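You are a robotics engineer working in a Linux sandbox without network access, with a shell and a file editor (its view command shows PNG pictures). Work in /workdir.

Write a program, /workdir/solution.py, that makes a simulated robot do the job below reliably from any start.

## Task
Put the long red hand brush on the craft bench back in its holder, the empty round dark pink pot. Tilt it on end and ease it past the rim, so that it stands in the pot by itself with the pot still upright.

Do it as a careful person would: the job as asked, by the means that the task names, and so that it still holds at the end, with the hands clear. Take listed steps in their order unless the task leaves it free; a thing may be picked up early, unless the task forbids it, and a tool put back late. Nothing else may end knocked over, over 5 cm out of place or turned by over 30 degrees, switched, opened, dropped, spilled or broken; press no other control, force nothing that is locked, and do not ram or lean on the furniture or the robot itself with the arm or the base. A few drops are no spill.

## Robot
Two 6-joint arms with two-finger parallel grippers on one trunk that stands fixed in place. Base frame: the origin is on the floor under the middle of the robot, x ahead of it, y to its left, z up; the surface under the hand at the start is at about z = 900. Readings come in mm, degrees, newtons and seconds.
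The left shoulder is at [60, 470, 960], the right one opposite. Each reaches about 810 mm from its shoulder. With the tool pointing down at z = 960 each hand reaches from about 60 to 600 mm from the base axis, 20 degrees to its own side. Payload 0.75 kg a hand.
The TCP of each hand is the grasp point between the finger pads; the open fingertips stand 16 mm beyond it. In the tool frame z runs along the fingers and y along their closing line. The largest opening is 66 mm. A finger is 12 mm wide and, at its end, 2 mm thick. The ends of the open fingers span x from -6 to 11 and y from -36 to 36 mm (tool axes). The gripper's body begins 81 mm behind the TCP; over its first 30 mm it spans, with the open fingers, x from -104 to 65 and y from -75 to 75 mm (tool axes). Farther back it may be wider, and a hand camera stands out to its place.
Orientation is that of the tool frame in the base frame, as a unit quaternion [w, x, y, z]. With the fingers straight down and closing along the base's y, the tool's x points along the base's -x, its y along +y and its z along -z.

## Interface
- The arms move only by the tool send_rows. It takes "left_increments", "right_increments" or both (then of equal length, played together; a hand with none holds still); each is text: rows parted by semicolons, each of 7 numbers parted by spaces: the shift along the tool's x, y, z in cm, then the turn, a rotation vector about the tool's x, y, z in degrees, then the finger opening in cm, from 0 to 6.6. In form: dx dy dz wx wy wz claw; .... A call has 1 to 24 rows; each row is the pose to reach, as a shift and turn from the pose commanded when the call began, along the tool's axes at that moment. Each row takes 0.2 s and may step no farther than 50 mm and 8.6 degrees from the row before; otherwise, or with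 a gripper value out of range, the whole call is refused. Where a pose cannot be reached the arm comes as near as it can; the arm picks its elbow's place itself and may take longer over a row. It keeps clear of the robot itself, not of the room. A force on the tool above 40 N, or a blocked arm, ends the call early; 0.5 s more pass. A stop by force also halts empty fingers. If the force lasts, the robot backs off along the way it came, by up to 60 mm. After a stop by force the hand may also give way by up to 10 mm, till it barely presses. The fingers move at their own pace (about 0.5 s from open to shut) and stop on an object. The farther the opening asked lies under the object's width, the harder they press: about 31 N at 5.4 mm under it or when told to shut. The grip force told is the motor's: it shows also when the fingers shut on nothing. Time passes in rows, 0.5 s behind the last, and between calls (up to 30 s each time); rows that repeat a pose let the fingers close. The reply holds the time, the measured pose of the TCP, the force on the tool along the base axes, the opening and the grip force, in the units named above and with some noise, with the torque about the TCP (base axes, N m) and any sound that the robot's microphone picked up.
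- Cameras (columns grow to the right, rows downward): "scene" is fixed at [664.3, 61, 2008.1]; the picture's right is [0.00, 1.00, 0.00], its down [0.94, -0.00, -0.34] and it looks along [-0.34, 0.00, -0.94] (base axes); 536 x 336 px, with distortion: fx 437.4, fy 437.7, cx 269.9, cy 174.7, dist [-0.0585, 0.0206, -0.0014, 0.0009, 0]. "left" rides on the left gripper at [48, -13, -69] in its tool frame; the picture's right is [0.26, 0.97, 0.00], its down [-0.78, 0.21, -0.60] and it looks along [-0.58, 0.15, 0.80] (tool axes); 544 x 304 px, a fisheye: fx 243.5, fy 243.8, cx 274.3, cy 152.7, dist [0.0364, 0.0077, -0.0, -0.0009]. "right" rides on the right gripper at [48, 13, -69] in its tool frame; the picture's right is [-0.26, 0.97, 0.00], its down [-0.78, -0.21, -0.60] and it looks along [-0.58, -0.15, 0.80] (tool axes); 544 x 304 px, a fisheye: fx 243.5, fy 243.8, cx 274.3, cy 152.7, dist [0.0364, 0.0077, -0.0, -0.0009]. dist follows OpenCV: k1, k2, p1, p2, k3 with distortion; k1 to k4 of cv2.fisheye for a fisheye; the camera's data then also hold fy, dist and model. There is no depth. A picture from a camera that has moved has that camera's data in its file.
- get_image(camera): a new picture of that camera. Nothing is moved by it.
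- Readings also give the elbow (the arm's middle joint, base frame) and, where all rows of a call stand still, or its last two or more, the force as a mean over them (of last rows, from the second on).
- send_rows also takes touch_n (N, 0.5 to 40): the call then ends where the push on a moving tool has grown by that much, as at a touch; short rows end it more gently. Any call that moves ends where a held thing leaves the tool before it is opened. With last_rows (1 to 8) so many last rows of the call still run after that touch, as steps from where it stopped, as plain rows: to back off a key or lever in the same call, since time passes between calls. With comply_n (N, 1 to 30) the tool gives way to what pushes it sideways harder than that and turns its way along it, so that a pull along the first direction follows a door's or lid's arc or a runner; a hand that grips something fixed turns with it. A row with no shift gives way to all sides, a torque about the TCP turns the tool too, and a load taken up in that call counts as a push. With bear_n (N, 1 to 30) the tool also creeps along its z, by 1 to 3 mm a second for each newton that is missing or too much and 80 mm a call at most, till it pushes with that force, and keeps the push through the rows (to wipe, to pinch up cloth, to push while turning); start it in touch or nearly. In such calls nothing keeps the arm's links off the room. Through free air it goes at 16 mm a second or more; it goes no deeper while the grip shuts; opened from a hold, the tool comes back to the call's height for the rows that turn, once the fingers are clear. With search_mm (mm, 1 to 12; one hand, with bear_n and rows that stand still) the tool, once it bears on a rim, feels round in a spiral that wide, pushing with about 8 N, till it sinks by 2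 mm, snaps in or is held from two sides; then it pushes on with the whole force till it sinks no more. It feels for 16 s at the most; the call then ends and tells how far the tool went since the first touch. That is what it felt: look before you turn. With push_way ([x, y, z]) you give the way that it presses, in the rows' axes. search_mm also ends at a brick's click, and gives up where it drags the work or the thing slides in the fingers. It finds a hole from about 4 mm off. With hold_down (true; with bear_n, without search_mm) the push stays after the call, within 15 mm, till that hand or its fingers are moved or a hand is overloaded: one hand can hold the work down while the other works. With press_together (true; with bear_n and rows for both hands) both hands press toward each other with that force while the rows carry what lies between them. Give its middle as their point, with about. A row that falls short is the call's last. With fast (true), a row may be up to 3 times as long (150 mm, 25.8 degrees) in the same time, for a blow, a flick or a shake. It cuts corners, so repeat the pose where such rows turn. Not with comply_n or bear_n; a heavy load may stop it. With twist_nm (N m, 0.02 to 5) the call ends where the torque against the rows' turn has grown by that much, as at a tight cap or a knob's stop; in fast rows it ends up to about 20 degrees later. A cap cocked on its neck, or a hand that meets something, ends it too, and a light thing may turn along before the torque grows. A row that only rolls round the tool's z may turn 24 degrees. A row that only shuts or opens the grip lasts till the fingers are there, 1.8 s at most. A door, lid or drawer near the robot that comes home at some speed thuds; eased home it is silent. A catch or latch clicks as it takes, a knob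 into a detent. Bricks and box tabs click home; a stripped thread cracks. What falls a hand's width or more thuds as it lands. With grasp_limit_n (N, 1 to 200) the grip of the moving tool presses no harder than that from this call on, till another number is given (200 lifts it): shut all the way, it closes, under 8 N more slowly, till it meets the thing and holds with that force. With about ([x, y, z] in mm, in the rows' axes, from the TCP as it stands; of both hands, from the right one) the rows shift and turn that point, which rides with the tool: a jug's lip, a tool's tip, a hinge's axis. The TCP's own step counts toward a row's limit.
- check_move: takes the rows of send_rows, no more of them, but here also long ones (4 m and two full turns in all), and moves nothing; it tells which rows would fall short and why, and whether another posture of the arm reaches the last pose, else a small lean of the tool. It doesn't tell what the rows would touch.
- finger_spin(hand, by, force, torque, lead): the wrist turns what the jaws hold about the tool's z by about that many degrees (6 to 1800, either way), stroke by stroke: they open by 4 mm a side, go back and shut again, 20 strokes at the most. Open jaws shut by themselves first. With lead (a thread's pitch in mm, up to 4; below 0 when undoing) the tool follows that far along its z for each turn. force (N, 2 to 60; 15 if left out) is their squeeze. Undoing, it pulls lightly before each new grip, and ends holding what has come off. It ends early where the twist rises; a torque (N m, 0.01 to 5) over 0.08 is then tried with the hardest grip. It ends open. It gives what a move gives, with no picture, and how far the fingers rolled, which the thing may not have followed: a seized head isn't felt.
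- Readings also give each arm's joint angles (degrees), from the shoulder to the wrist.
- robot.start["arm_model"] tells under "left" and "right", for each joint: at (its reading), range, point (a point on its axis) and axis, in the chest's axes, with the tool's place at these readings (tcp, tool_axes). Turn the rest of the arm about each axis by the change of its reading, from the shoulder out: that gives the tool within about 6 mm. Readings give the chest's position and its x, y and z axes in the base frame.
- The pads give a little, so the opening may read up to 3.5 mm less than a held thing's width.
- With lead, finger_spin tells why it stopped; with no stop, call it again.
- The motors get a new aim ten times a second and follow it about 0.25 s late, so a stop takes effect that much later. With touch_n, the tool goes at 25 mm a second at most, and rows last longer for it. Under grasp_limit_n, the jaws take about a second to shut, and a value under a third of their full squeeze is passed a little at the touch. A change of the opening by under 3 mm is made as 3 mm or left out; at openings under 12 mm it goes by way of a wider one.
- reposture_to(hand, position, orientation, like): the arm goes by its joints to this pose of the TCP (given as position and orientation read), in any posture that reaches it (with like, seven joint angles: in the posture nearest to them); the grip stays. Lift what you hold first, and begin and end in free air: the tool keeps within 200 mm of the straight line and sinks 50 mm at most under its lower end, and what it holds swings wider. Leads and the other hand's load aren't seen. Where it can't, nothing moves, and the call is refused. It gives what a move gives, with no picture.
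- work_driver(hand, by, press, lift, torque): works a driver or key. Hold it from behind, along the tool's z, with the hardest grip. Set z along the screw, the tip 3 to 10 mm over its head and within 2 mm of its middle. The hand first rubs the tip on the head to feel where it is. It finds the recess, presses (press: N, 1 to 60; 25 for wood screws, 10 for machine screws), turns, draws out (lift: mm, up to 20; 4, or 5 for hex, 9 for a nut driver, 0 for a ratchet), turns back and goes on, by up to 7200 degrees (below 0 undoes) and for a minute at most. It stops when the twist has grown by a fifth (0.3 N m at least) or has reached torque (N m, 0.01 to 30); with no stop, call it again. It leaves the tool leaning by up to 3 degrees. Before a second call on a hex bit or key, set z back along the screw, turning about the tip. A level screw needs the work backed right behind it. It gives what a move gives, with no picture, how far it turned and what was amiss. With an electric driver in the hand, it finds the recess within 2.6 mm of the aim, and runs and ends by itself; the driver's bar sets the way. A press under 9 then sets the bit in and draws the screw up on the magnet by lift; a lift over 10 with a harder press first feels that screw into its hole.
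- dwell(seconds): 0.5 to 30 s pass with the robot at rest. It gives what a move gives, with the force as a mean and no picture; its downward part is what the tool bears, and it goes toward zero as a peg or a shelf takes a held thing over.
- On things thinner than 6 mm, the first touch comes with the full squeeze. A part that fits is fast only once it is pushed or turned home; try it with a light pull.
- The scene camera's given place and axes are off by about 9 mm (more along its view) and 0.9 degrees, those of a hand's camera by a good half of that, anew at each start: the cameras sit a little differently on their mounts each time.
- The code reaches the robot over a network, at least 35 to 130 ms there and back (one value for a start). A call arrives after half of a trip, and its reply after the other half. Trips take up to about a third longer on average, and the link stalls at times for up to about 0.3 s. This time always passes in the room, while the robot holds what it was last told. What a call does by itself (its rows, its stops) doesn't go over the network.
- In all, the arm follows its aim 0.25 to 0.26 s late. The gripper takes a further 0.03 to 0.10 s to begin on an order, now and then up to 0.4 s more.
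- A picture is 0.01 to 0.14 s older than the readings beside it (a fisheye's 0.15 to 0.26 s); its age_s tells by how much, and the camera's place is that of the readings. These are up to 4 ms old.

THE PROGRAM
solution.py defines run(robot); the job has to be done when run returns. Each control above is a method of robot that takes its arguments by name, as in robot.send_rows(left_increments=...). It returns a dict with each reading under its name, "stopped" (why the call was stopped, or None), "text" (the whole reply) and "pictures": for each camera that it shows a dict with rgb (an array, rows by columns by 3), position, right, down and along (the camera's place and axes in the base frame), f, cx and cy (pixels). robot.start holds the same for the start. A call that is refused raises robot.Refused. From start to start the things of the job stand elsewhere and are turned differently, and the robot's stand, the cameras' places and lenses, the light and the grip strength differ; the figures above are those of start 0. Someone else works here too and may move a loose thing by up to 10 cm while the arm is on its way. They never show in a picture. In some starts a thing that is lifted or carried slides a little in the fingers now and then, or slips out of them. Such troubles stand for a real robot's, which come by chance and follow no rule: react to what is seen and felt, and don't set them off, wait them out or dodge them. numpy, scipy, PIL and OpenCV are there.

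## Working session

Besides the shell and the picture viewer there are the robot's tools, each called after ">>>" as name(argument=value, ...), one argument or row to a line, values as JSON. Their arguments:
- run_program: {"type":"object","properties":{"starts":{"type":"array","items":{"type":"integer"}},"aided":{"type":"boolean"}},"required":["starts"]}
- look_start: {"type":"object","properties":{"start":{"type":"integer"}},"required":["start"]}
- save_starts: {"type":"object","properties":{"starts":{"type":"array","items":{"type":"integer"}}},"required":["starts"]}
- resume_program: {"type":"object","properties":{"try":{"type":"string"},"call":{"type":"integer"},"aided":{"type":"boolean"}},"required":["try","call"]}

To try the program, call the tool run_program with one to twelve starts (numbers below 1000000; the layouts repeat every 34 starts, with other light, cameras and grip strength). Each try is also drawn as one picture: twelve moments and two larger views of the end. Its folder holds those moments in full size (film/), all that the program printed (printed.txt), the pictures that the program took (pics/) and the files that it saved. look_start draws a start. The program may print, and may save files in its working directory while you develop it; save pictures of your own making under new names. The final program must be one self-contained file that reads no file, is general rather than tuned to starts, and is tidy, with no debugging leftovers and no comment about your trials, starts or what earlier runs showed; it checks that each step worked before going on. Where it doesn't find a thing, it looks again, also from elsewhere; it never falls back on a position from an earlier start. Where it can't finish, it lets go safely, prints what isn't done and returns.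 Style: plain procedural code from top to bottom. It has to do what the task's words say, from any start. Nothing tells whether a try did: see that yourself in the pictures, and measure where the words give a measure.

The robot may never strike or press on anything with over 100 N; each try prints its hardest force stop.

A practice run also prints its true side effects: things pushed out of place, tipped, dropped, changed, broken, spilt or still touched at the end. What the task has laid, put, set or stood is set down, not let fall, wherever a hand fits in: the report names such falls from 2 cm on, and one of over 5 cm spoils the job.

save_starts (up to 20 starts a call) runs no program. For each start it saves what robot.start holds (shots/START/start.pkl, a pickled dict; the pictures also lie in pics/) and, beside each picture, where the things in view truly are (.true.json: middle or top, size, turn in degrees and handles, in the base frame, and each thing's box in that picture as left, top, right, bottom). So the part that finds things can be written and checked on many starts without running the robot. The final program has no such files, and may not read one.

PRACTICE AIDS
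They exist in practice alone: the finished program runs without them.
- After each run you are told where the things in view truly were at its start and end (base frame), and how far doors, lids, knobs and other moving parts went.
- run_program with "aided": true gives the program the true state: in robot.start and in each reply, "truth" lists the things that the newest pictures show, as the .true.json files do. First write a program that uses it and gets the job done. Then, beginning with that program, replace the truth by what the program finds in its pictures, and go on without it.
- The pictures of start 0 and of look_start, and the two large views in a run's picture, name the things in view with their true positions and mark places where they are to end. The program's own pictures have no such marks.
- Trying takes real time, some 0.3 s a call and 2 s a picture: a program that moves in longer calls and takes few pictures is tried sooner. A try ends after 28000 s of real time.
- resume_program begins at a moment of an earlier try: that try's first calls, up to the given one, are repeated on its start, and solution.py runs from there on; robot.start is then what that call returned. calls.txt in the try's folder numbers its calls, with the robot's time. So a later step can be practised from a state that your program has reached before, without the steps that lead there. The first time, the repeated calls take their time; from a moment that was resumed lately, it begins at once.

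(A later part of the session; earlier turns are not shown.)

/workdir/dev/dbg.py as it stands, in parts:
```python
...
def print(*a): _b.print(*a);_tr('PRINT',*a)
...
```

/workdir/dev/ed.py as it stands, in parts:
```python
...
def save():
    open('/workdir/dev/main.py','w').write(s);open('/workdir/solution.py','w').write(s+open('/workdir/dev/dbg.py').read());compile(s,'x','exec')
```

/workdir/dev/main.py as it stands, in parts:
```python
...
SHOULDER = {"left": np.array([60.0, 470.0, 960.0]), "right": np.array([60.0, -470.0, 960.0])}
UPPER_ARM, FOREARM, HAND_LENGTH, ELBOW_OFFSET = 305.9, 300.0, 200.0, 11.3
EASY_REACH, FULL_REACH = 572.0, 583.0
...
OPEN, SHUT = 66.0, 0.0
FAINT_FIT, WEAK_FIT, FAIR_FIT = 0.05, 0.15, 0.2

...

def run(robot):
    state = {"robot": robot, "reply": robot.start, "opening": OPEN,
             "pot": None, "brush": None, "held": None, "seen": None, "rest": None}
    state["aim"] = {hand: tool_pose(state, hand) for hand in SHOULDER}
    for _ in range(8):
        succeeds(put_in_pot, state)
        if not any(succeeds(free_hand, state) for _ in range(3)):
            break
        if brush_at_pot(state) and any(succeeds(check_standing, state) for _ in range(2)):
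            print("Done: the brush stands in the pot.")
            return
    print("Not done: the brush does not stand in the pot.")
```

>>> run_program(
  starts=[22,28,9,12,14,16,19],
  aided=true,
)

```text
start 22: the program ran to its end; ended at 86 s after 44 calls; force stops 0; side effects: none; picture: runs/021_start22/film.png
truly, at the start (base frame, mm): hand brush middle [440.0, -272.0, 939.0], turned -165.0 degrees; pen pot middle [450.0, 100.0, 955.0], turned 180.0 degrees; paint dauber middle [430.0, 300.0, 955.0], turned 180.0 degrees
truly, at the end (base frame, mm): hand brush middle [459.0, 97.0, 1045.0], turned -147.0 degrees; pen pot middle [450.0, 99.0, 955.0], turned 180.0 degrees; paint dauber middle [430.0, 300.0, 955.0], turned 180.0 degrees; wedding card middle [635.0, 380.0, 900.0], turned -89.0 degrees
truly, parts that move: stamp drawer slides from 0 (shut) to 396 (open) mm: 0 at the start, 0 to 0 on the way, 0 at the end; embossing mill bed slides from 0 (shut) to 220 (open) mm: 0 at the start, 0 to 0 on the way, 0 at the end
DROP hover 1 5 [436.0, 85.9, 1199.1]
Trouble: the brush slipped out of the fingers
Done: the brush stands in the pot.

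start 28: the program ran to its end; ended at 124 s after 65 calls; force stops 0; side effects: none; picture: runs/021_start28/film.png
truly, at the start (base frame, mm): hand brush middle [404.0, -167.0, 939.0], turned -99.0 degrees; pen pot middle [450.0, 50.0, 955.0], turned 180.0 degrees; paint dauber middle [430.0, 250.0, 955.0], turned 180.0 degrees
truly, at the end (base frame, mm): hand brush middle [440.0, 46.0, 1046.0], turned -154.0 degrees; pen pot middle [449.0, 50.0, 955.0], turned 180.0 degrees; paint dauber middle [430.0, 250.0, 955.0], turned 180.0 degrees
truly, parts that move: stamp drawer slides from 0 (shut) to 396 (open) mm: 0 at the start, 0 to 0 on the way, 0 at the end; embossing mill bed slides from 0 (shut) to 220 (open) mm: 0 at the start, 0 to 0 on the way, 0 at the end
DROP rim 0 1 [416.8, 44.8, 1186.5]
Trouble: the brush slid till the fingers caught its handle
Done: the brush stands in the pot.

start 9: the program ran to its end; ended at 96 s after 51 calls; force stops 0; side effects: none; picture: runs/021_start9/film.png
truly, at the start (base frame, mm): hand brush middle [491.0, -336.0, 939.0], turned 76.0 degrees; pen pot middle [450.0, 50.0, 955.0], turned 180.0 degrees; paint dauber middle [430.0, 250.0, 955.0], turned 180.0 degrees
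truly, at the end (base frame, mm): hand brush middle [451.0, 42.0, 1046.0], turned -156.0 degrees; pen pot middle [450.0, 50.0, 955.0], turned 180.0 degrees; paint dauber middle [430.0, 250.0, 955.0], turned 180.0 degrees
truly, parts that move: stamp drawer slides from 0 (shut) to 396 (open) mm: 0 at the start, 0 to 0 on the way, 0 at the end; sharpener crank turns from 0 (shut) to 360 (open) degrees: 0 at the start, 0 to 0 on the way, 0 at the end; shavings tray slides from 0 (shut) to 70 (open) mm: 0 at the start, 0 to 0 on the way, 0 at the end; embossing mill bed slides from 0 (shut) to 220 (open) mm: 0 at the start, 0 to 0 on the way, 0 at the end
DROP hover 3 6 [439.5, 37.8, 1182.9]
Trouble: the brush slid till the fingers caught its handle
Done: the brush stands in the pot.

start 12: the program ran to its end; ended at 111 s after 60 calls; force stops 0; side effects: none; picture: runs/021_start12/film.png
truly, at the start (base frame, mm): hand brush middle [377.0, -229.0, 939.0], turned 58.0 degrees; pen pot middle [450.0, 50.0, 955.0], turned -180.0 degrees; paint dauber middle [430.0, 250.0, 955.0], turned 180.0 degrees
truly, at the end (base frame, mm): hand brush middle [443.0, 49.0, 1046.0], turned -133.0 degrees; pen pot middle [450.0, 50.0, 955.0], turned -180.0 degrees; paint dauber middle [430.0, 250.0, 955.0], turned 180.0 degrees
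truly, parts that move: stamp drawer slides from 0 (shut) to 396 (open) mm: 0 at the start, 0 to 0 on the way, 0 at the end; embossing mill bed slides from 0 (shut) to 220 (open) mm: 0 at the start, 0 to 0 on the way, 0 at the end
DROP rim 0 1 [416.8, 53.3, 1169.4]
Trouble: the brush slid till the fingers caught its handle
Done: the brush stands in the pot.

start 14: the program ran to its end; ended at 115 s after 59 calls; force stops 0; side effects: none; picture: runs/021_start14/film.png
truly, at the start (base frame, mm): hand brush middle [429.0, -359.0, 939.0], turned 53.0 degrees; pen pot middle [450.0, 50.0, 955.0], turned 180.0 degrees; paint dauber middle [430.0, 250.0, 955.0], turned 180.0 degrees
truly, at the end (base frame, mm): hand brush middle [457.0, 55.0, 1044.0], turned -151.0 degrees; pen pot middle [451.0, 50.0, 955.0], turned -180.0 degrees; paint dauber middle [430.0, 250.0, 955.0], turned 180.0 degrees
truly, parts that move: stamp drawer slides from 0 (shut) to 396 (open) mm: 0 at the start, 0 to 0 on the way, 0 at the end; embossing mill bed slides from 0 (shut) to 220 (open) mm: 0 at the start, 0 to 0 on the way, 0 at the end
DROP rim 0 1 [415.5, 48.8, 1176.8]
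Trouble: the brush slid till the fingers caught its handle
Done: the brush stands in the pot.

start 16: the program ran to its end; ended at 300 s after 173 calls; force stops 0; side effects: none; picture: runs/021_start16/film.png
truly, at the start (base frame, mm): hand brush middle [448.0, -219.0, 939.0], turned -154.0 degrees; pen pot middle [450.0, 100.0, 955.0], turned -180.0 degrees; paint dauber middle [430.0, 300.0, 955.0], turned 180.0 degrees
truly, at the end (base frame, mm): hand brush middle [454.0, 90.0, 1046.0], turned -57.0 degrees; pen pot middle [450.0, 96.0, 955.0], turned 180.0 degrees; paint dauber middle [430.0, 300.0, 955.0], turned 180.0 degrees; blunt yellow pencil middle [643.0, 12.0, 903.0], turned -90.0 degrees; blunt green pencil middle [643.0, -18.0, 903.0], turned -90.0 degrees; wedding card middle [635.0, 380.0, 900.0], turned -89.0 degrees
truly, parts that move: stamp drawer slides from 0 (shut) to 396 (open) mm: 0 at the start, 0 to 0 on the way, 0 at the end; shavings tray slides from 0 (shut) to 70 (open) mm: 0 at the start, 0 to 0 on the way, 0 at the end; embossing mill bed slides from 0 (shut) to 220 (open) mm: 0 at the start, 0 to 0 on the way, 0 at the end; embossing mill crank turns from 0 (shut) to 720 (open) degrees: 0 at the start, 0 to 0 on the way, 0 at the end
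DROP hover 0 5 [449.1, 81.1, 1202.2]
Trouble: the brush slid till the fingers caught its handle
Done: the brush stands in the pot.

start 19: the program ran to its end; ended at 115 s after 63 calls; force stops 0; side effects: none; picture: runs/021_start19/film.png
truly, at the start (base frame, mm): hand brush middle [444.0, -328.0, 939.0], turned 56.0 degrees; pen pot middle [450.0, 100.0, 955.0], turned -180.0 degrees; paint dauber middle [430.0, 300.0, 955.0], turned 180.0 degrees
truly, at the end (base frame, mm): hand brush middle [454.0, 107.0, 1045.0], turned -146.0 degrees; pen pot middle [449.0, 100.0, 955.0], turned -180.0 degrees; paint dauber middle [430.0, 300.0, 955.0], turned 180.0 degrees; wedding card middle [635.0, 380.0, 900.0], turned -89.0 degrees
truly, parts that move: stamp drawer slides from 0 (shut) to 396 (open) mm: 0 at the start, 0 to 0 on the way, 0 at the end; embossing mill bed slides from 0 (shut) to 220 (open) mm: 0 at the start, 0 to 0 on the way, 0 at the end
DROP rim 0 1 [441.9, 88.4, 1160.5]
Trouble: the brush slid till the fingers caught its handle
Done: the brush stands in the pot.
```

```bash
cd /workdir; cp dev/main.py dev/main_v4.py; n=$(grep -n 'picking up' dev/main.py | cut -d: -f1); sed -n "$n,+125p" dev/main.py; python -m pyflakes dev/main.py 2>&1 | head; python - <<'E'
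import ast,re
s=open('/workdir/dev/main.py').read();t=ast.parse(s)
names=[n.name for n in t.body if isinstance(n,ast.FunctionDef)]+[x.id for n in t.body if isinstance(n,ast.Assign) for x in ast.walk(n.targets[0]) if isinstance(x,ast.Name)]
print('unused',[n for n in names if len(re.findall(r'\b'+n+r'\b',s))<2])
E
```

```text
# ---------------------------------------------------------------- picking up

def grip_pose(brush, grip, distance=0):
    """Hand pose on the way to the grip. Upturned bristles hide the block, so then the way leads over the handle."""
    length, on_back = brush[1][:, 0], brush[1][2, 2] < -0.7
    axes = euler("Z", heading_of(length)) @ grip[1]
    return place(brush, grip[0]) - distance * (axes[:, 2] + on_back * length * FLAT), axes


def grips_handle(state):
    return state["reply"]["right_finger_gap"] < BLOCK[0, 1] + HANDLE[-1, 1]


def squared(held):
    """The brush's pose in the hand once the flat finger pads have turned its handle parallel to themselves."""
    side = held[1][:, np.abs(held[1][1]).argmax()]
    return compose((np.zeros(3), turn(np.cross(side, [0, np.sign(side[1]), 0]))), held)


def can_grip(pose, pot):
    hull = place(pose, HAND_HULL)
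    beside_pot = np.linalg.norm((hull - pot) * FLAT, axis=1) < 110
    return (stretch("right", pose) < EASY_REACH and np.all(np.abs(wrist_angles("right", pose)) < [165, 120, 172])
            and np.all(hull[:, 2] - BENCH > np.where(beside_pot, POT_HEIGHT + 10, -5)))


def choose_grip(brush, pot):
    """A grip within reach, and whether it suits the pot. Any other grip serves to fetch the brush nearer."""
    on_side = abs(brush[1][2, 2]) < 0.7
    point = np.array([-34, 0, 59]) - brush[1][2] if on_side else np.array([3, 0, 51.5 + 1.5 * brush[1][2, 2]])
    for swing, pitch in sorted(itertools.product((0, 4, -4, 9, -9), (0, 3, -3, 7)), key=np.linalg.norm):
        grip = point, euler("ZY", [swing, 180 + pitch])
        if can_grip(grip_pose(brush, grip), pot):
            return grip, True
    offsets = (0, -40, -80) if on_side else (0, 30, -40, 60, -80, 90, 120, -115)
    choices = itertools.product(offsets, range(-35, 21, 5), range(-20, 21, 4), (0, 180))
    for offset, pitch, roll, swing in sorted(choices, key=lambda choice: np.abs(choice) @ [0.4, 1, 2, 0.01]):
        grip = point + [offset, 0, 7 * (offset < 0 and not on_side)], euler("ZXY", [swing, roll, 180 + pitch])
        faces_brush = offset * toward(swing)[0] <= 0
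        if faces_brush and can_grip(grip_pose(brush, grip), pot):
            return grip, False
    raise RuntimeError("the brush lies out of reach")


def pick_up(state, brush):
    """Close in on the brush under the hand camera and grip it. Tells whether the grip suits the pot."""
    grip, suits = choose_grip(brush, state["pot"])
    for _ in range(2):
        travel(state, "right", grip_pose(brush, grip, 125))
        brush, planned = look_closely(state, brush, FAIR_FIT), grip
        grip, suits = choose_grip(brush, state["pot"])
        if angle_of(planned[1].T @ grip[1]) < 10:
            break
    travel(state, "right", grip_pose(brush, grip, 50))
    for distance in (40, 20):
        before, brush = brush, look_closely(state, brush, FAINT_FIT)
        require(np.linalg.norm(place(brush, grip[0]) - place(before, grip[0])) < 25, "the brush was moved")
        steer(state, within_reach("right", grip_pose(brush, grip, distance)))
    steer(state, grip_pose(brush, grip))
    set_fingers(state, SHUT)
    require(12 < state["reply"]["right_finger_gap"] < 45, "the fingers did not close on the brush")
    held = compose(invert(tool_pose(state)), brush)
    state["held"] = state["seen"] = squared(held) if grips_handle(state) else held
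    state["rest"] = brush
    return suits


def check_hold(state):
    """See by the hand's own camera how far the brush has slid or swung between the finger pads."""
    views, held = [seen_from(tool_pose(state), look(state, "right"))], state["held"]
    play = (10, 4, 5), (2, 8, 2)
    swung = [compose((np.zeros(3), euler("Y", swing)), held) for swing in (0, -15, 15, -30)]
    score, found = track_brush(views, swung, *play)
    if score < FAIR_FIT and grips_handle(state):
        slid = [shifted(held, slide * held[1][:, 0]) for slide in (35, 70, 105, 135)]
        score, found = best_of([(score, found), track_brush(views, slid, *play)])
    if score > WEAK_FIT:
        state["held"], state["seen"] = found, compose(state["seen"], compose(invert(held), found))


def set_down(state):
    """Lay the held brush on the bench as it lay before, but beside the pot and well within reach."""
    rest, spot = state["rest"], np.array([state["pot"][0] + 20, SHOULDER["right"][1] + 170, state["rest"][0][2]])
    swing = heading_of(spot - SHOULDER["right"]) - heading_of(rest[0] - SHOULDER["right"])
    check_hold(state)
    goal = within_reach("right", compose((spot, euler("Z", swing) @ rest[1]), invert(state["held"])), EASY_REACH - 20)
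    travel(state, "right", shifted(goal, max(lowest(state, "right", state["aim"]["right"]) - BENCH, 40) * UP))
    steer(state, shifted(goal, 25 * UP))
    sink(state, [shifted(goal, height * UP) for height in range(40, -14, -2)])


def take_brush(state):
    """Get the brush into the grip that suits the pot, fetching it nearer first if that grip is out of reach."""
    for _ in range(3):
        suits = pick_up(state, search(state, "brush"))
        steer(state, within_reach("right", shifted(tool_pose(state), 25 * UP)))
        if suits:
            return
        set_down(state)
        let_go(state)
        rise(state)
    raise RuntimeError("the brush cannot be gripped so that it fits the pot")


# ---------------------------------------------------------------- standing it in the pot

def on_end(held, foot, height):
    """Hand pose that holds the brush head down, its tip this high over the foot, and the brush's lean.

    The brush leans toward the shoulder no more than the arm's reach demands.
    """
    arm = heading_of(foot - SHOULDER["right"])
    upright = Rotation.align_vectors([-UP, toward(arm - WRIST_BEND)], [held[1][:, 0], UP], [1000, 1])[0].as_matrix()
    half_depth = max(POT_HEIGHT - height, 0) / 2
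    for lean in np.arange(0, 30, 0.5):
        axes = turn(np.radians(lean) * np.cross(toward(arm), UP)) @ upright
        pose = foot + (height + half_depth) * UP - axes @ place(held, BRUSH_TIP - [half_depth, 0, 0]), axes
        if stretch("right", pose) < EASY_REACH + 4:
            break
    return pose, lean


def turn_on_end(state):
    """Turn the brush head down beside the pot, then bring it over the pot."""
    rise(state)
    travel(state, "right", on_end(state["held"], state["pot"] + BESIDE_POT, SAFE_HEIGHT - BENCH)[0])
python3.13: No module named pyflakes
unused ['run', 'ELBOW_OFFSET']
```

```bash
cd /workdir; python - <<'E'
import sys;sys.path.insert(0,'dev');from ed import *
rep('UPPER_ARM, FOREARM, HAND_LENGTH, ELBOW_OFFSET = 305.9, 300.0, 200.0, 11.3','UPPER_ARM, FOREARM, HAND_LENGTH = 305.9, 300.0, 200.0')
rep('FAINT_FIT, WEAK_FIT, FAIR_FIT = 0.05, 0.15, 0.2','FAINT_FIT, WEAK_FIT, FAIR_FIT = 0.05, 0.15, 0.2  # scores of a silhouette fit, which run from 0 to 1')
rep('''def run(robot):
    state = {"robot": robot, "reply": robot.start, "opening": OPEN,
             "pot": None, "brush": None, "held": None, "seen": None, "rest": None}
''','''def run(robot):
    state = {"robot": robot, "reply": robot.start, "opening": OPEN,
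             "pot": None,    # the middle of the pot's bottom
             "rest": None,   # the brush's pose on the bench before it was picked up
             "held": None,   # its pose in the hand, as that hand's camera sees it
             "seen": None,   # the same as measured against the pot, with the errors of the readings in it
             "brush": None}  # its pose in the room when the hand last had it
''')
save()
E
cp dev/main.py solution.py; cp dev/main.py dev/main_v4.py; awk 'length>120' solution.py; tail -82 solution.py
```

```text
    tip = held_tip(state)
    for height in (*np.arange(tip[2] + 20, SAFE_HEIGHT, 20), SAFE_HEIGHT):
        steer(state, on_end(state["seen"], tip * FLAT + BENCH * UP, height - BENCH)[0])
    travel(state, "right", on_end(state["seen"], state["pot"] + BESIDE_POT, SAFE_HEIGHT + 25 - BENCH)[0])


# ---------------------------------------------------------------- the job

def put_in_pot(state):
    travel(state, "left", lookout("left", 0, 0))
    state["pot"] = search(state, "pot")[0] * FLAT + BENCH * UP
    take_brush(state)
    turn_on_end(state)
    ease_past_rim(state)
    seat(state)
    let_go(state)


def brush_at_pot(state):
    """Whether the brush was over or in the pot when the hand last had it."""
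    return state["brush"] is not None and np.linalg.norm((place(state["brush"], BRUSH_TIP) - state["pot"]) * FLAT) < 100


def unload(state):
    """Bring the held brush to rest: on the pot's floor if it is in the pot already, else on the bench."""
    travel(state, "left", lookout("left", 0, 0))
    check_hold(state)
    tip = held_tip(state) - state["pot"]
    if np.hypot(*tip[:2]) < 40 and tip[2] < POT_HEIGHT - 30 and sink(state, way_in(state, -40)):
        return
    if brush_at_pot(state):
        back_out(state)
    rise(state)
    set_down(state)


def free_hand(state):
    """Get the right hand empty, open and clear of the things on the bench."""
    if state["held"] is not None:
        unload(state)
    if state["opening"] < OPEN:
        let_go(state)
    rise(state)


def check_standing(state):
    """See that the brush stands by itself on the floor of the upright pot."""
    views = watch(state)
    from_tip = shifted(state["brush"], -place(state["brush"], BRUSH_TIP))
    leans = [np.eye(3), *(turn(0.2 * toward(heading)) for heading in range(0, 360, 90))]
    guesses = [compose((state["pot"] + POT_FLOOR * UP, lean), from_tip) for lean in leans]
    score, brush = track_brush(views, guesses, 12, 10)
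    travel(state, "left", lookout("left", 0, 0))
    require(score > FAIR_FIT and np.linalg.norm(place(brush, BRUSH_TIP) - state["pot"]) < 50,
            "the brush is not seen standing in the pot")


def succeeds(step, state):
    try:
        step(state)
    except (RuntimeError, state["robot"].Refused) as trouble:
        print("Trouble:", trouble)
        return False
    return True


def run(robot):
    state = {"robot": robot, "reply": robot.start, "opening": OPEN,
             "pot": None,    # the middle of the pot's bottom
             "rest": None,   # the brush's pose on the bench before it was picked up
             "held": None,   # its pose in the hand, as that hand's camera sees it
             "seen": None,   # the same as measured against the pot, with the errors of the readings in it
             "brush": None}  # its pose in the room when the hand last had it
    state["aim"] = {hand: tool_pose(state, hand) for hand in SHOULDER}
    for _ in range(8):
        succeeds(put_in_pot, state)
        if not any(succeeds(free_hand, state) for _ in range(3)):
            break
        if brush_at_pot(state) and any(succeeds(check_standing, state) for _ in range(2)):
            print("Done: the brush stands in the pot.")
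            return
    print("Not done: the brush does not stand in the pot.")
```

>>> run_program(
  starts=[101,106,102,103,104,105,107,108,109,110,111,112],
)

```text
start 101: the program ran to its end; ended at 176 s after 117 calls; force stops 0; side effects: none; picture: runs/022_start101/film.png
truly, at the start (base frame, mm): hand brush middle [534.0, -118.0, 939.0], turned -178.0 degrees; pen pot middle [450.0, 100.0, 955.0], turned -180.0 degrees; paint dauber middle [430.0, 300.0, 955.0], turned 180.0 degrees
truly, at the end (base frame, mm): hand brush middle [443.0, 94.0, 1046.0], turned -151.0 degrees; pen pot middle [450.0, 100.0, 955.0], turned -180.0 degrees; paint dauber middle [430.0, 300.0, 955.0], turned 180.0 degrees; blunt yellow pencil middle [643.0, 12.0, 903.0], turned -90.0 degrees; blunt green pencil middle [643.0, -18.0, 903.0], turned -90.0 degrees; wedding card middle [635.0, 380.0, 900.0], turned -89.0 degrees
truly, parts that move: embossing mill bed slides from 0 (shut) to 220 (open) mm: 0 at the start, 0 to 0 on the way, 0 at the end; stamp drawer slides from 0 (shut) to 396 (open) mm: 0 at the start, 0 to 0 on the way, 0 at the end; shavings tray slides from 0 (shut) to 70 (open) mm: 0 at the start, 0 to 0 on the way, 0 at the end; embossing mill crank turns from 0 (shut) to 720 (open) degrees: 0 at the start, 0 to 0 on the way, 0 at the end; sharpener crank turns from 0 (shut) to 360 (open) degrees: 0 at the start, 0 to 0 on the way, 0 at the end
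Done: the brush stands in the pot.

start 106: the program ran to its end; ended at 178 s after 123 calls; force stops 0; side effects: none; picture: runs/022_start106/film.png
truly, at the start (base frame, mm): hand brush middle [625.0, -137.0, 939.0], turned -172.0 degrees; pen pot middle [450.0, 50.0, 955.0], turned -180.0 degrees; paint dauber middle [430.0, 250.0, 955.0], turned 180.0 degrees; parcel label middle [650.0, -480.0, 900.0], turned -90.0 degrees; lecture notes middle [660.0, 525.0, 903.0], turned -90.0 degrees; wedding card middle [635.0, 330.0, 900.0], turned -89.0 degrees
truly, at the end (base frame, mm): hand brush middle [442.0, 47.0, 1046.0], turned -149.0 degrees; pen pot middle [450.0, 50.0, 955.0], turned 180.0 degrees; paint dauber middle [430.0, 250.0, 955.0], turned 180.0 degrees; blunt yellow pencil middle [643.0, -38.0, 903.0], turned -90.0 degrees; blunt green pencil middle [643.0, -68.0, 903.0], turned -90.0 degrees
truly, parts that move: shavings tray slides from 0 (shut) to 70 (open) mm: 0 at the start, 0 to 0 on the way, 0 at the end; embossing mill crank turns from 0 (shut) to 720 (open) degrees: 0 at the start, 0 to 0 on the way, 0 at the end; embossing mill bed slides from 0 (shut) to 220 (open) mm: 0 at the start, 0 to 0 on the way, 0 at the end; stamp drawer slides from 0 (shut) to 396 (open) mm: 0 at the start, 0 to 0 on the way, 0 at the end; sharpener crank turns from 0 (shut) to 360 (open) degrees: 0 at the start, 0 to 0 on the way, 0 at the end
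Done: the brush stands in the pot.

start 102: the program ran to its end; ended at 125 s after 83 calls; force stops 0; side effects: none; picture: runs/022_start102/film.png
truly, at the start (base frame, mm): hand brush middle [442.0, -303.0, 939.0], turned 58.0 degrees; pen pot middle [450.0, 50.0, 955.0], turned -180.0 degrees; paint dauber middle [430.0, 250.0, 955.0], turned 180.0 degrees
truly, at the end (base frame, mm): hand brush middle [441.0, 53.0, 1046.0], turned -113.0 degrees; pen pot middle [450.0, 50.0, 955.0], turned 180.0 degrees; paint dauber middle [430.0, 250.0, 955.0], turned 180.0 degrees; blunt yellow pencil middle [643.0, -38.0, 903.0], turned -90.0 degrees; blunt green pencil middle [643.0, -68.0, 903.0], turned -90.0 degrees
truly, parts that move: stamp drawer slides from 0 (shut) to 396 (open) mm: 0 at the start, 0 to 0 on the way, 0 at the end; embossing mill bed slides from 0 (shut) to 220 (open) mm: 0 at the start, 0 to 0 on the way, 0 at the end; embossing mill crank turns from 0 (shut) to 720 (open) degrees: 0 at the start, 0 to 0 on the way, 0 at the end
Done: the brush stands in the pot.

start 103: the program ran to its end; ended at 130 s after 82 calls; force stops 0; side effects: none; picture: runs/022_start103/film.png
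truly, at the start (base frame, mm): hand brush middle [376.0, -222.0, 939.0], turned 3.0 degrees; pen pot middle [400.0, 100.0, 955.0], turned 180.0 degrees; paint dauber middle [380.0, 300.0, 955.0], turned 180.0 degrees; wedding card middle [585.0, 380.0, 900.0], turned -89.0 degrees; lecture notes middle [610.0, 575.0, 903.0], turned -90.0 degrees
truly, at the end (base frame, mm): hand brush middle [392.0, 99.0, 1046.0], turned -138.0 degrees; pen pot middle [400.0, 100.0, 955.0], turned -180.0 degrees; paint dauber middle [380.0, 300.0, 955.0], turned 180.0 degrees; wedding card middle [585.0, 380.0, 900.0], turned -89.0 degrees; blunt yellow pencil middle [593.0, 12.0, 903.0], turned -90.0 degrees; blunt green pencil middle [592.0, -18.0, 903.0], turned -90.0 degrees; lecture notes middle [610.0, 575.0, 903.0], turned -90.0 degrees
truly, parts that move: stamp drawer slides from 0 (shut) to 396 (open) mm: 0 at the start, 0 to 0 on the way, 0 at the end; embossing mill bed slides from 0 (shut) to 220 (open) mm: 0 at the start, 0 to 0 on the way, 0 at the end; embossing mill crank turns from 0 (shut) to 720 (open) degrees: 0 at the start, 0 to 0 on the way, 0 at the end
Done: the brush stands in the pot.

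start 104: the program ran to its end; ended at 187 s after 130 calls; force stops 0; side effects: none; picture: runs/022_start104/film.png
truly, at the start (base frame, mm): hand brush middle [545.0, -191.0, 939.0], turned -109.0 degrees; pen pot middle [450.0, 100.0, 955.0], turned 180.0 degrees; paint dauber middle [430.0, 300.0, 955.0], turned 180.0 degrees
truly, at the end (base frame, mm): hand brush middle [443.0, 94.0, 1046.0], turned -158.0 degrees; pen pot middle [450.0, 100.0, 955.0], turned -180.0 degrees; paint dauber middle [430.0, 300.0, 955.0], turned 180.0 degrees; blunt yellow pencil middle [643.0, 12.0, 903.0], turned -90.0 degrees; blunt green pencil middle [642.0, -18.0, 903.0], turned -90.0 degrees; wedding card middle [635.0, 380.0, 900.0], turned -89.0 degrees
truly, parts that move: stamp drawer slides from 0 (shut) to 396 (open) mm: 0 at the start, 0 to 0 on the way, 0 at the end; shavings tray slides from 0 (shut) to 70 (open) mm: 0 at the start, 0 to 0 on the way, 0 at the end; sharpener crank turns from 0 (shut) to 360 (open) degrees: 0 at the start, 0 to 0 on the way, 0 at the end; embossing mill crank turns from 0 (shut) to 720 (open) degrees: 0 at the start, 0 to 0 on the way, 0 at the end; embossing mill bed slides from 0 (shut) to 220 (open) mm: 0 at the start, 0 to 0 on the way, 0 at the end
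Done: the brush stands in the pot.

start 105: the program ran to its end; ended at 134 s after 89 calls; force stops 0; side effects: none; picture: runs/022_start105/film.png
truly, at the start (base frame, mm): hand brush middle [447.0, -234.0, 939.0], turned 30.0 degrees; pen pot middle [450.0, 100.0, 955.0], turned 180.0 degrees; paint dauber middle [430.0, 300.0, 955.0], turned 180.0 degrees
truly, at the end (base frame, mm): hand brush middle [444.0, 94.0, 1046.0], turned -143.0 degrees; pen pot middle [450.0, 100.0, 955.0], turned 180.0 degrees; paint dauber middle [430.0, 300.0, 955.0], turned 180.0 degrees; blunt yellow pencil middle [643.0, 12.0, 903.0], turned -90.0 degrees; blunt green pencil middle [642.0, -18.0, 903.0], turned -90.0 degrees; wedding card middle [635.0, 380.0, 900.0], turned -89.0 degrees
truly, parts that move: stamp drawer slides from 0 (shut) to 396 (open) mm: 0 at the start, 0 to 0 on the way, 0 at the end; shavings tray slides from 0 (shut) to 70 (open) mm: 0 at the start, 0 to 0 on the way, 0 at the end; embossing mill bed slides from 0 (shut) to 220 (open) mm: 0 at the start, 0 to 0 on the way, 0 at the end; embossing mill crank turns from 0 (shut) to 720 (open) degrees: 0 at the start, 0 to 0 on the way, 0 at the end
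Done: the brush stands in the pot.

start 107: the program ran to its end; ended at 139 s after 90 calls; force stops 0; side effects: none; picture: runs/022_start107/film.png
truly, at the start (base frame, mm): hand brush middle [416.0, -217.0, 939.0], turned -83.0 degrees; pen pot middle [500.0, 50.0, 955.0], turned 180.0 degrees; paint dauber middle [480.0, 250.0, 955.0], turned 180.0 degrees
truly, at the end (base frame, mm): hand brush middle [494.0, 47.0, 1046.0], turned -166.0 degrees; pen pot middle [500.0, 50.0, 955.0], turned -180.0 degrees; paint dauber middle [480.0, 250.0, 955.0], turned 180.0 degrees; blunt yellow pencil middle [692.0, -38.0, 903.0], turned -90.0 degrees; blunt green pencil middle [692.0, -68.0, 903.0], turned -90.0 degrees
truly, parts that move: stamp drawer slides from 0 (shut) to 396 (open) mm: 0 at the start, 0 to 0 on the way, 0 at the end; embossing mill bed slides from 0 (shut) to 220 (open) mm: 0 at the start, 0 to 0 on the way, 0 at the end; embossing mill crank turns from 0 (shut) to 720 (open) degrees: 0 at the start, 0 to 0 on the way, 0 at the end
Done: the brush stands in the pot.

start 108: the program ran to its end; ended at 137 s after 90 calls; force stops 0; side effects: none; picture: runs/022_start108/film.png
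truly, at the start (base frame, mm): hand brush middle [508.0, -346.0, 939.0], turned 79.0 degrees; pen pot middle [450.0, 100.0, 955.0], turned 180.0 degrees; paint dauber middle [430.0, 300.0, 955.0], turned 180.0 degrees
truly, at the end (base frame, mm): hand brush middle [445.0, 92.0, 1046.0], turned -152.0 degrees; pen pot middle [450.0, 100.0, 955.0], turned -180.0 degrees; paint dauber middle [430.0, 300.0, 955.0], turned 180.0 degrees; blunt yellow pencil middle [643.0, 12.0, 903.0], turned -90.0 degrees; blunt green pencil middle [642.0, -18.0, 903.0], turned -90.0 degrees; wedding card middle [635.0, 380.0, 900.0], turned -89.0 degrees
truly, parts that move: stamp drawer slides from 0 (shut) to 396 (open) mm: 0 at the start, 0 to 0 on the way, 0 at the end; sharpener crank turns from 0 (shut) to 360 (open) degrees: 0 at the start, 0 to 0 on the way, 0 at the end; shavings tray slides from 0 (shut) to 70 (open) mm: 0 at the start, 0 to 0 on the way, 0 at the end; embossing mill bed slides from 0 (shut) to 220 (open) mm: 0 at the start, 0 to 0 on the way, 0 at the end; embossing mill crank turns from 0 (shut) to 720 (open) degrees: 0 at the start, 0 to 0 on the way, 0 at the end
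Done: the brush stands in the pot.

start 109: the program ran to its end; ended at 158 s after 104 calls; force stops 0; side effects: none; picture: runs/022_start109/film.png
truly, at the start (base frame, mm): hand brush middle [409.0, -201.0, 939.0], turned -154.0 degrees; pen pot middle [400.0, 150.0, 955.0], turned 180.0 degrees; paint dauber middle [380.0, 350.0, 955.0], turned 180.0 degrees; wedding card middle [585.0, 430.0, 900.0], turned -89.0 degrees
truly, at the end (base frame, mm): hand brush middle [393.0, 145.0, 1046.0], turned -143.0 degrees; pen pot middle [400.0, 150.0, 955.0], turned -180.0 degrees; paint dauber middle [380.0, 350.0, 955.0], turned 180.0 degrees; wedding card middle [585.0, 430.0, 900.0], turned -89.0 degrees; blunt yellow pencil middle [593.0, 62.0, 903.0], turned -90.0 degrees; blunt green pencil middle [593.0, 32.0, 903.0], turned -90.0 degrees; lecture notes middle [610.0, 625.0, 903.0], turned -90.0 degrees
truly, parts that move: stamp drawer slides from 0 (shut) to 396 (open) mm: 0 at the start, 0 to 0 on the way, 0 at the end; shavings tray slides from 0 (shut) to 70 (open) mm: 0 at the start, 0 to 0 on the way, 0 at the end; embossing mill bed slides from 0 (shut) to 220 (open) mm: 0 at the start, 0 to 0 on the way, 0 at the end; embossing mill crank turns from 0 (shut) to 720 (open) degrees: 0 at the start, 0 to 0 on the way, 0 at the end
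Done: the brush stands in the pot.

start 110: the program ran to its end; ended at 126 s after 85 calls; force stops 0; side effects: none; picture: runs/022_start110/film.png
truly, at the start (base frame, mm): hand brush middle [511.0, -216.0, 939.0], turned 94.0 degrees; pen pot middle [450.0, 50.0, 955.0], turned 180.0 degrees; paint dauber middle [430.0, 250.0, 955.0], turned 180.0 degrees
truly, at the end (base frame, mm): hand brush middle [444.0, 44.0, 1046.0], turned -166.0 degrees; pen pot middle [450.0, 50.0, 955.0], turned -180.0 degrees; paint dauber middle [430.0, 250.0, 955.0], turned 180.0 degrees; blunt yellow pencil middle [642.0, -38.0, 903.0], turned -90.0 degrees; blunt green pencil middle [642.0, -68.0, 903.0], turned -90.0 degrees
truly, parts that move: stamp drawer slides from 0 (shut) to 396 (open) mm: 0 at the start, 0 to 0 on the way, 0 at the end; shavings tray slides from 0 (shut) to 70 (open) mm: 0 at the start, 0 to 0 on the way, 0 at the end; sharpener crank turns from 0 (shut) to 360 (open) degrees: 0 at the start, 0 to 0 on the way, 0 at the end; embossing mill crank turns from 0 (shut) to 720 (open) degrees: 0 at the start, 0 to 0 on the way, 0 at the end; embossing mill bed slides from 0 (shut) to 220 (open) mm: 0 at the start, 0 to 0 on the way, 0 at the end
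Done: the brush stands in the pot.

start 111: the program ran to its end; ended at 127 s after 86 calls; force stops 0; side effects: none; picture: runs/022_start111/film.png
truly, at the start (base frame, mm): hand brush middle [491.0, -336.0, 939.0], turned 76.0 degrees; pen pot middle [450.0, 50.0, 955.0], turned -180.0 degrees; paint dauber middle [430.0, 250.0, 955.0], turned 180.0 degrees
truly, at the end (base frame, mm): hand brush middle [442.0, 46.0, 1046.0], turned -147.0 degrees; pen pot middle [450.0, 50.0, 955.0], turned -180.0 degrees; paint dauber middle [430.0, 250.0, 955.0], turned 180.0 degrees; blunt yellow pencil middle [643.0, -38.0, 903.0], turned -90.0 degrees; blunt green pencil middle [643.0, -68.0, 903.0], turned -90.0 degrees
truly, parts that move: stamp drawer slides from 0 (shut) to 396 (open) mm: 0 at the start, 0 to 0 on the way, 0 at the end; shavings tray slides from 0 (shut) to 70 (open) mm: 0 at the start, 0 to 0 on the way, 0 at the end; sharpener crank turns from 0 (shut) to 360 (open) degrees: 0 at the start, 0 to 0 on the way, 0 at the end; embossing mill bed slides from 0 (shut) to 220 (open) mm: 0 at the start, 0 to 0 on the way, 0 at the end; embossing mill crank turns from 0 (shut) to 720 (open) degrees: 0 at the start, 0 to 0 on the way, 0 at the end
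Done: the brush stands in the pot.

start 112: the program ran to its end; ended at 146 s after 95 calls; force stops 0; side effects: none; picture: runs/022_start112/film.png
truly, at the start (base frame, mm): hand brush middle [409.0, -134.0, 939.0], turned 39.0 degrees; pen pot middle [450.0, 100.0, 955.0], turned 180.0 degrees; paint dauber middle [430.0, 300.0, 955.0], turned 180.0 degrees
truly, at the end (base frame, mm): hand brush middle [442.0, 93.0, 1046.0], turned -143.0 degrees; pen pot middle [450.0, 100.0, 955.0], turned -180.0 degrees; paint dauber middle [430.0, 300.0, 955.0], turned 180.0 degrees; blunt yellow pencil middle [643.0, 12.0, 903.0], turned -90.0 degrees; blunt green pencil middle [642.0, -18.0, 903.0], turned -90.0 degrees; wedding card middle [635.0, 380.0, 900.0], turned -89.0 degrees
truly, parts that move: stamp drawer slides from 0 (shut) to 396 (open) mm: 0 at the start, 0 to 0 on the way, 0 at the end; embossing mill bed slides from 0 (shut) to 220 (open) mm: 0 at the start, 0 to 0 on the way, 0 at the end; embossing mill crank turns from 0 (shut) to 720 (open) degrees: 0 at the start, 0 to 0 on the way, 0 at the end
Done: the brush stands in the pot.
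```

>>> run_program(
  starts=[3411,6812,10213,13614,17015,20416,23817,27218,30619,34020,37421],
)

```text
start 3411: the program ran to its end; ended at 130 s after 86 calls; force stops 0; side effects: none; picture: runs/023_start3411/film.png
truly, at the start (base frame, mm): hand brush middle [465.0, -249.0, 939.0], turned -7.0 degrees; pen pot middle [450.0, 100.0, 955.0], turned 180.0 degrees; paint dauber middle [430.0, 300.0, 955.0], turned 180.0 degrees
truly, at the end (base frame, mm): hand brush middle [443.0, 97.0, 1046.0], turned -147.0 degrees; pen pot middle [450.0, 100.0, 955.0], turned -180.0 degrees; paint dauber middle [430.0, 300.0, 955.0], turned 180.0 degrees; blunt yellow pencil middle [643.0, 12.0, 903.0], turned -90.0 degrees; blunt green pencil middle [642.0, -18.0, 903.0], turned -90.0 degrees; wedding card middle [635.0, 380.0, 900.0], turned -89.0 degrees
truly, parts that move: stamp drawer slides from 0 (shut) to 396 (open) mm: 0 at the start, 0 to 0 on the way, 0 at the end; embossing mill bed slides from 0 (shut) to 220 (open) mm: 0 at the start, 0 to 0 on the way, 0 at the end; embossing mill crank turns from 0 (shut) to 720 (open) degrees: 0 at the start, 0 to 0 on the way, 0 at the end
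Done: the brush stands in the pot.

start 6812: the program ran to its end; ended at 150 s after 106 calls; force stops 0; side effects: none; picture: runs/023_start6812/film.png
truly, at the start (base frame, mm): hand brush middle [377.0, -229.0, 939.0], turned 58.0 degrees; pen pot middle [450.0, 50.0, 955.0], turned 180.0 degrees; paint dauber middle [430.0, 250.0, 955.0], turned 180.0 degrees
truly, at the end (base frame, mm): hand brush middle [445.0, 47.0, 1046.0], turned -149.0 degrees; pen pot middle [450.0, 50.0, 955.0], turned -180.0 degrees; paint dauber middle [430.0, 250.0, 955.0], turned 180.0 degrees; blunt yellow pencil middle [642.0, -38.0, 903.0], turned -90.0 degrees; blunt green pencil middle [642.0, -68.0, 903.0], turned -90.0 degrees
truly, parts that move: stamp drawer slides from 0 (shut) to 396 (open) mm: 0 at the start, 0 to 0 on the way, 0 at the end; embossing mill bed slides from 0 (shut) to 220 (open) mm: 0 at the start, 0 to 0 on the way, 0 at the end; embossing mill crank turns from 0 (shut) to 720 (open) degrees: 0 at the start, 0 to 0 on the way, 0 at the end
Done: the brush stands in the pot.

start 10213: the program ran to its end; ended at 120 s after 76 calls; force stops 0; side effects: none; picture: runs/023_start10213/film.png
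truly, at the start (base frame, mm): hand brush middle [520.0, -252.0, 939.0], turned 97.0 degrees; pen pot middle [450.0, 100.0, 955.0], turned 180.0 degrees; paint dauber middle [430.0, 300.0, 955.0], turned 180.0 degrees
truly, at the end (base frame, mm): hand brush middle [441.0, 95.0, 1046.0], turned -137.0 degrees; pen pot middle [450.0, 100.0, 955.0], turned -180.0 degrees; paint dauber middle [430.0, 300.0, 955.0], turned 180.0 degrees; blunt yellow pencil middle [643.0, 12.0, 903.0], turned -90.0 degrees; blunt green pencil middle [642.0, -18.0, 903.0], turned -90.0 degrees; wedding card middle [635.0, 380.0, 900.0], turned -89.0 degrees
truly, parts that move: stamp drawer slides from 0 (shut) to 396 (open) mm: 0 at the start, 0 to 0 on the way, 0 at the end; shavings tray slides from 0 (shut) to 70 (open) mm: 0 at the start, 0 to 0 on the way, 0 at the end; sharpener crank turns from 0 (shut) to 360 (open) degrees: 0 at the start, 0 to 0 on the way, 0 at the end; embossing mill bed slides from 0 (shut) to 220 (open) mm: 0 at the start, 0 to 0 on the way, 0 at the end; embossing mill crank turns from 0 (shut) to 720 (open) degrees: 0 at the start, 0 to 0 on the way, 0 at the end
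Done: the brush stands in the pot.

start 13614: the program ran to its end; ended at 128 s after 85 calls; force stops 0; side effects: none; picture: runs/023_start13614/film.png
truly, at the start (base frame, mm): hand brush middle [429.0, -359.0, 939.0], turned 53.0 degrees; pen pot middle [450.0, 50.0, 955.0], turned 180.0 degrees; paint dauber middle [430.0, 250.0, 955.0], turned 180.0 degrees
truly, at the end (base frame, mm): hand brush middle [443.0, 46.0, 1046.0], turned -146.0 degrees; pen pot middle [450.0, 50.0, 955.0], turned 180.0 degrees; paint dauber middle [430.0, 250.0, 955.0], turned 180.0 degrees; blunt yellow pencil middle [642.0, -38.0, 903.0], turned -90.0 degrees; blunt green pencil middle [642.0, -68.0, 903.0], turned -90.0 degrees
truly, parts that move: stamp drawer slides from 0 (shut) to 396 (open) mm: 0 at the start, 0 to 0 on the way, 0 at the end; embossing mill bed slides from 0 (shut) to 220 (open) mm: 0 at the start, 0 to 0 on the way, 0 at the end; embossing mill crank turns from 0 (shut) to 720 (open) degrees: 0 at the start, 0 to 0 on the way, 0 at the end
Done: the brush stands in the pot.

start 17015: the program ran to its end; ended at 136 s after 91 calls; force stops 0; side effects: none; picture: runs/023_start17015/film.png
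truly, at the start (base frame, mm): hand brush middle [365.0, -247.0, 939.0], turned -3.0 degrees; pen pot middle [400.0, 150.0, 955.0], turned 180.0 degrees; paint dauber middle [380.0, 350.0, 955.0], turned 180.0 degrees; wedding card middle [585.0, 430.0, 900.0], turned -89.0 degrees
truly, at the end (base frame, mm): hand brush middle [395.0, 145.0, 1046.0], turned -145.0 degrees; pen pot middle [400.0, 149.0, 955.0], turned -180.0 degrees; paint dauber middle [380.0, 350.0, 955.0], turned 180.0 degrees; wedding card middle [585.0, 430.0, 900.0], turned -89.0 degrees; blunt yellow pencil middle [593.0, 62.0, 903.0], turned -90.0 degrees; blunt green pencil middle [593.0, 32.0, 903.0], turned -90.0 degrees; lecture notes middle [610.0, 625.0, 903.0], turned -90.0 degrees
truly, parts that move: stamp drawer slides from 0 (shut) to 396 (open) mm: 0 at the start, 0 to 0 on the way, 0 at the end; embossing mill bed slides from 0 (shut) to 220 (open) mm: 0 at the start, 0 to 0 on the way, 0 at the end; embossing mill crank turns from 0 (shut) to 720 (open) degrees: 0 at the start, 0 to 0 on the way, 0 at the end
Done: the brush stands in the pot.

start 20416: the program ran to its end; ended at 130 s after 84 calls; force stops 0; side effects: none; picture: runs/023_start20416/film.png
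truly, at the start (base frame, mm): hand brush middle [448.0, -219.0, 939.0], turned -154.0 degrees; pen pot middle [450.0, 100.0, 955.0], turned -180.0 degrees; paint dauber middle [430.0, 300.0, 955.0], turned 180.0 degrees
truly, at the end (base frame, mm): hand brush middle [443.0, 96.0, 1046.0], turned -152.0 degrees; pen pot middle [450.0, 100.0, 955.0], turned -180.0 degrees; paint dauber middle [430.0, 300.0, 955.0], turned 180.0 degrees; blunt yellow pencil middle [643.0, 12.0, 903.0], turned -90.0 degrees; blunt green pencil middle [643.0, -18.0, 903.0], turned -90.0 degrees; wedding card middle [635.0, 380.0, 900.0], turned -89.0 degrees
truly, parts that move: stamp drawer slides from 0 (shut) to 396 (open) mm: 0 at the start, 0 to 0 on the way, 0 at the end; embossing mill bed slides from 0 (shut) to 220 (open) mm: 0 at the start, 0 to 0 on the way, 0 at the end; embossing mill crank turns from 0 (shut) to 720 (open) degrees: 0 at the start, 0 to 0 on the way, 0 at the end
Done: the brush stands in the pot.

start 23817: the program ran to its end; ended at 129 s after 82 calls; force stops 0; side effects: none; picture: runs/023_start23817/film.png
truly, at the start (base frame, mm): hand brush middle [448.0, -192.0, 939.0], turned 62.0 degrees; pen pot middle [500.0, 150.0, 955.0], turned 180.0 degrees; paint dauber middle [480.0, 350.0, 955.0], turned 180.0 degrees
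truly, at the end (base frame, mm): hand brush middle [506.0, 153.0, 1045.0], turned -148.0 degrees; pen pot middle [500.0, 150.0, 955.0], turned 180.0 degrees; paint dauber middle [480.0, 350.0, 955.0], turned 180.0 degrees; blunt yellow pencil middle [693.0, 62.0, 903.0], turned -90.0 degrees; blunt green pencil middle [693.0, 32.0, 903.0], turned -90.0 degrees
truly, parts that move: stamp drawer slides from 0 (shut) to 396 (open) mm: 0 at the start, 0 to 0 on the way, 0 at the end; embossing mill bed slides from 0 (shut) to 220 (open) mm: 0 at the start, 0 to 0 on the way, 0 at the end; embossing mill crank turns from 0 (shut) to 720 (open) degrees: 0 at the start, 0 to 0 on the way, 0 at the end
Done: the brush stands in the pot.

start 27218: the program ran to its end; ended at 157 s after 106 calls; force stops 0; side effects: none; picture: runs/023_start27218/film.png
truly, at the start (base frame, mm): hand brush middle [359.0, -105.0, 939.0], turned -77.0 degrees; pen pot middle [400.0, 100.0, 955.0], turned -180.0 degrees; paint dauber middle [380.0, 300.0, 955.0], turned 180.0 degrees; wedding card middle [585.0, 380.0, 900.0], turned -89.0 degrees; parcel label middle [600.0, -430.0, 900.0], turned -90.0 degrees; lecture notes middle [610.0, 575.0, 903.0], turned -90.0 degrees; box of staples middle [405.0, -710.0, 831.0], turned -89.0 degrees; invoice card middle [600.0, -260.0, 900.0], turned -90.0 degrees
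truly, at the end (base frame, mm): hand brush middle [397.0, 93.0, 1046.0], turned -152.0 degrees; pen pot middle [400.0, 100.0, 955.0], turned 180.0 degrees; paint dauber middle [380.0, 300.0, 955.0], turned 180.0 degrees; wedding card middle [585.0, 380.0, 900.0], turned -89.0 degrees; blunt yellow pencil middle [593.0, 12.0, 903.0], turned -90.0 degrees; blunt green pencil middle [593.0, -18.0, 903.0], turned -90.0 degrees; lecture notes middle [610.0, 575.0, 903.0], turned -90.0 degrees
truly, parts that move: stamp drawer slides from 0 (shut) to 396 (open) mm: 0 at the start, 0 to 0 on the way, 0 at the end; embossing mill bed slides from 0 (shut) to 220 (open) mm: 0 at the start, 0 to 0 on the way, 0 at the end; shavings tray slides from 0 (shut) to 70 (open) mm: 0 at the start, 0 to 0 on the way, 0 at the end; embossing mill crank turns from 0 (shut) to 720 (open) degrees: 0 at the start, 0 to 0 on the way, 0 at the end
Done: the brush stands in the pot.

start 30619: the program ran to its end; ended at 140 s after 97 calls; force stops 0; side effects: none; picture: runs/023_start30619/film.png
truly, at the start (base frame, mm): hand brush middle [443.0, -328.0, 939.0], turned 56.0 degrees; pen pot middle [450.0, 100.0, 955.0], turned 180.0 degrees; paint dauber middle [430.0, 300.0, 955.0], turned 180.0 degrees
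truly, at the end (base frame, mm): hand brush middle [442.0, 97.0, 1046.0], turned -135.0 degrees; pen pot middle [450.0, 100.0, 955.0], turned -180.0 degrees; paint dauber middle [430.0, 300.0, 955.0], turned 180.0 degrees; blunt yellow pencil middle [643.0, 12.0, 903.0], turned -90.0 degrees; blunt green pencil middle [642.0, -18.0, 903.0], turned -90.0 degrees; wedding card middle [635.0, 380.0, 900.0], turned -89.0 degrees
truly, parts that move: stamp drawer slides from 0 (shut) to 396 (open) mm: 0 at the start, 0 to 0 on the way, 0 at the end; embossing mill bed slides from 0 (shut) to 220 (open) mm: 0 at the start, 0 to 0 on the way, 0 at the end; embossing mill crank turns from 0 (shut) to 720 (open) degrees: 0 at the start, 0 to 0 on the way, 0 at the end
Done: the brush stands in the pot.

start 34020: the program ran to its end; ended at 126 s after 77 calls; force stops 0; side effects: none; picture: runs/023_start34020/film.png
truly, at the start (base frame, mm): hand brush middle [356.0, -166.0, 939.0], turned 95.0 degrees; pen pot middle [450.0, 100.0, 955.0], turned -180.0 degrees; paint dauber middle [430.0, 300.0, 955.0], turned 180.0 degrees
truly, at the end (base frame, mm): hand brush middle [444.0, 96.0, 1046.0], turned -144.0 degrees; pen pot middle [450.0, 100.0, 955.0], turned -180.0 degrees; paint dauber middle [430.0, 300.0, 955.0], turned 180.0 degrees; blunt yellow pencil middle [643.0, 12.0, 903.0], turned -90.0 degrees; blunt green pencil middle [643.0, -18.0, 903.0], turned -90.0 degrees; wedding card middle [635.0, 380.0, 900.0], turned -89.0 degrees
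truly, parts that move: stamp drawer slides from 0 (shut) to 396 (open) mm: 0 at the start, 0 to 0 on the way, 0 at the end; embossing mill bed slides from 0 (shut) to 220 (open) mm: 0 at the start, 0 to 0 on the way, 0 at the end; embossing mill crank turns from 0 (shut) to 720 (open) degrees: 0 at the start, 0 to 0 on the way, 0 at the end
Done: the brush stands in the pot.

start 37421: the program ran to its end; ended at 124 s after 85 calls; force stops 0; side effects: none; picture: runs/023_start37421/film.png
truly, at the start (base frame, mm): hand brush middle [329.0, -359.0, 939.0], turned 78.0 degrees; pen pot middle [400.0, 50.0, 955.0], turned 180.0 degrees; paint dauber middle [380.0, 250.0, 955.0], turned 180.0 degrees; lecture notes middle [610.0, 525.0, 903.0], turned -90.0 degrees; wedding card middle [585.0, 330.0, 900.0], turned -89.0 degrees; invoice card middle [600.0, -310.0, 900.0], turned -90.0 degrees
truly, at the end (base frame, mm): hand brush middle [394.0, 48.0, 1046.0], turned -140.0 degrees; pen pot middle [400.0, 50.0, 955.0], turned -180.0 degrees; paint dauber middle [380.0, 250.0, 955.0], turned 180.0 degrees; blunt yellow pencil middle [592.0, -38.0, 903.0], turned -90.0 degrees; blunt green pencil middle [592.0, -68.0, 903.0], turned -90.0 degrees; lecture notes middle [610.0, 525.0, 903.0], turned -90.0 degrees; wedding card middle [585.0, 330.0, 900.0], turned -89.0 degrees
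truly, parts that move: stamp drawer slides from 0 (shut) to 396 (open) mm: 0 at the start, 0 to 0 on the way, 0 at the end; embossing mill bed slides from 0 (shut) to 220 (open) mm: 0 at the start, 0 to 0 on the way, 0 at the end; embossing mill crank turns from 0 (shut) to 720 (open) degrees: 0 at the start, 0 to 0 on the way, 0 at the end
Done: the brush stands in the pot.
```

```bash
cd /workdir; cmp solution.py dev/main.py && echo same; grep -nE 'open\(|pickle|truth|HOOK|DROP|STALE|TILT' solution.py; ls runs | tail -3; python -c "print([n%34 for n in (40822,44223,47624,51025,54426,57827,61228,64629,68030,71431,74832)])"
```

```text
same
023_start3411
023_start37421
023_start6812
[22, 23, 24, 25, 26, 27, 28, 29, 30, 31, 32]
```

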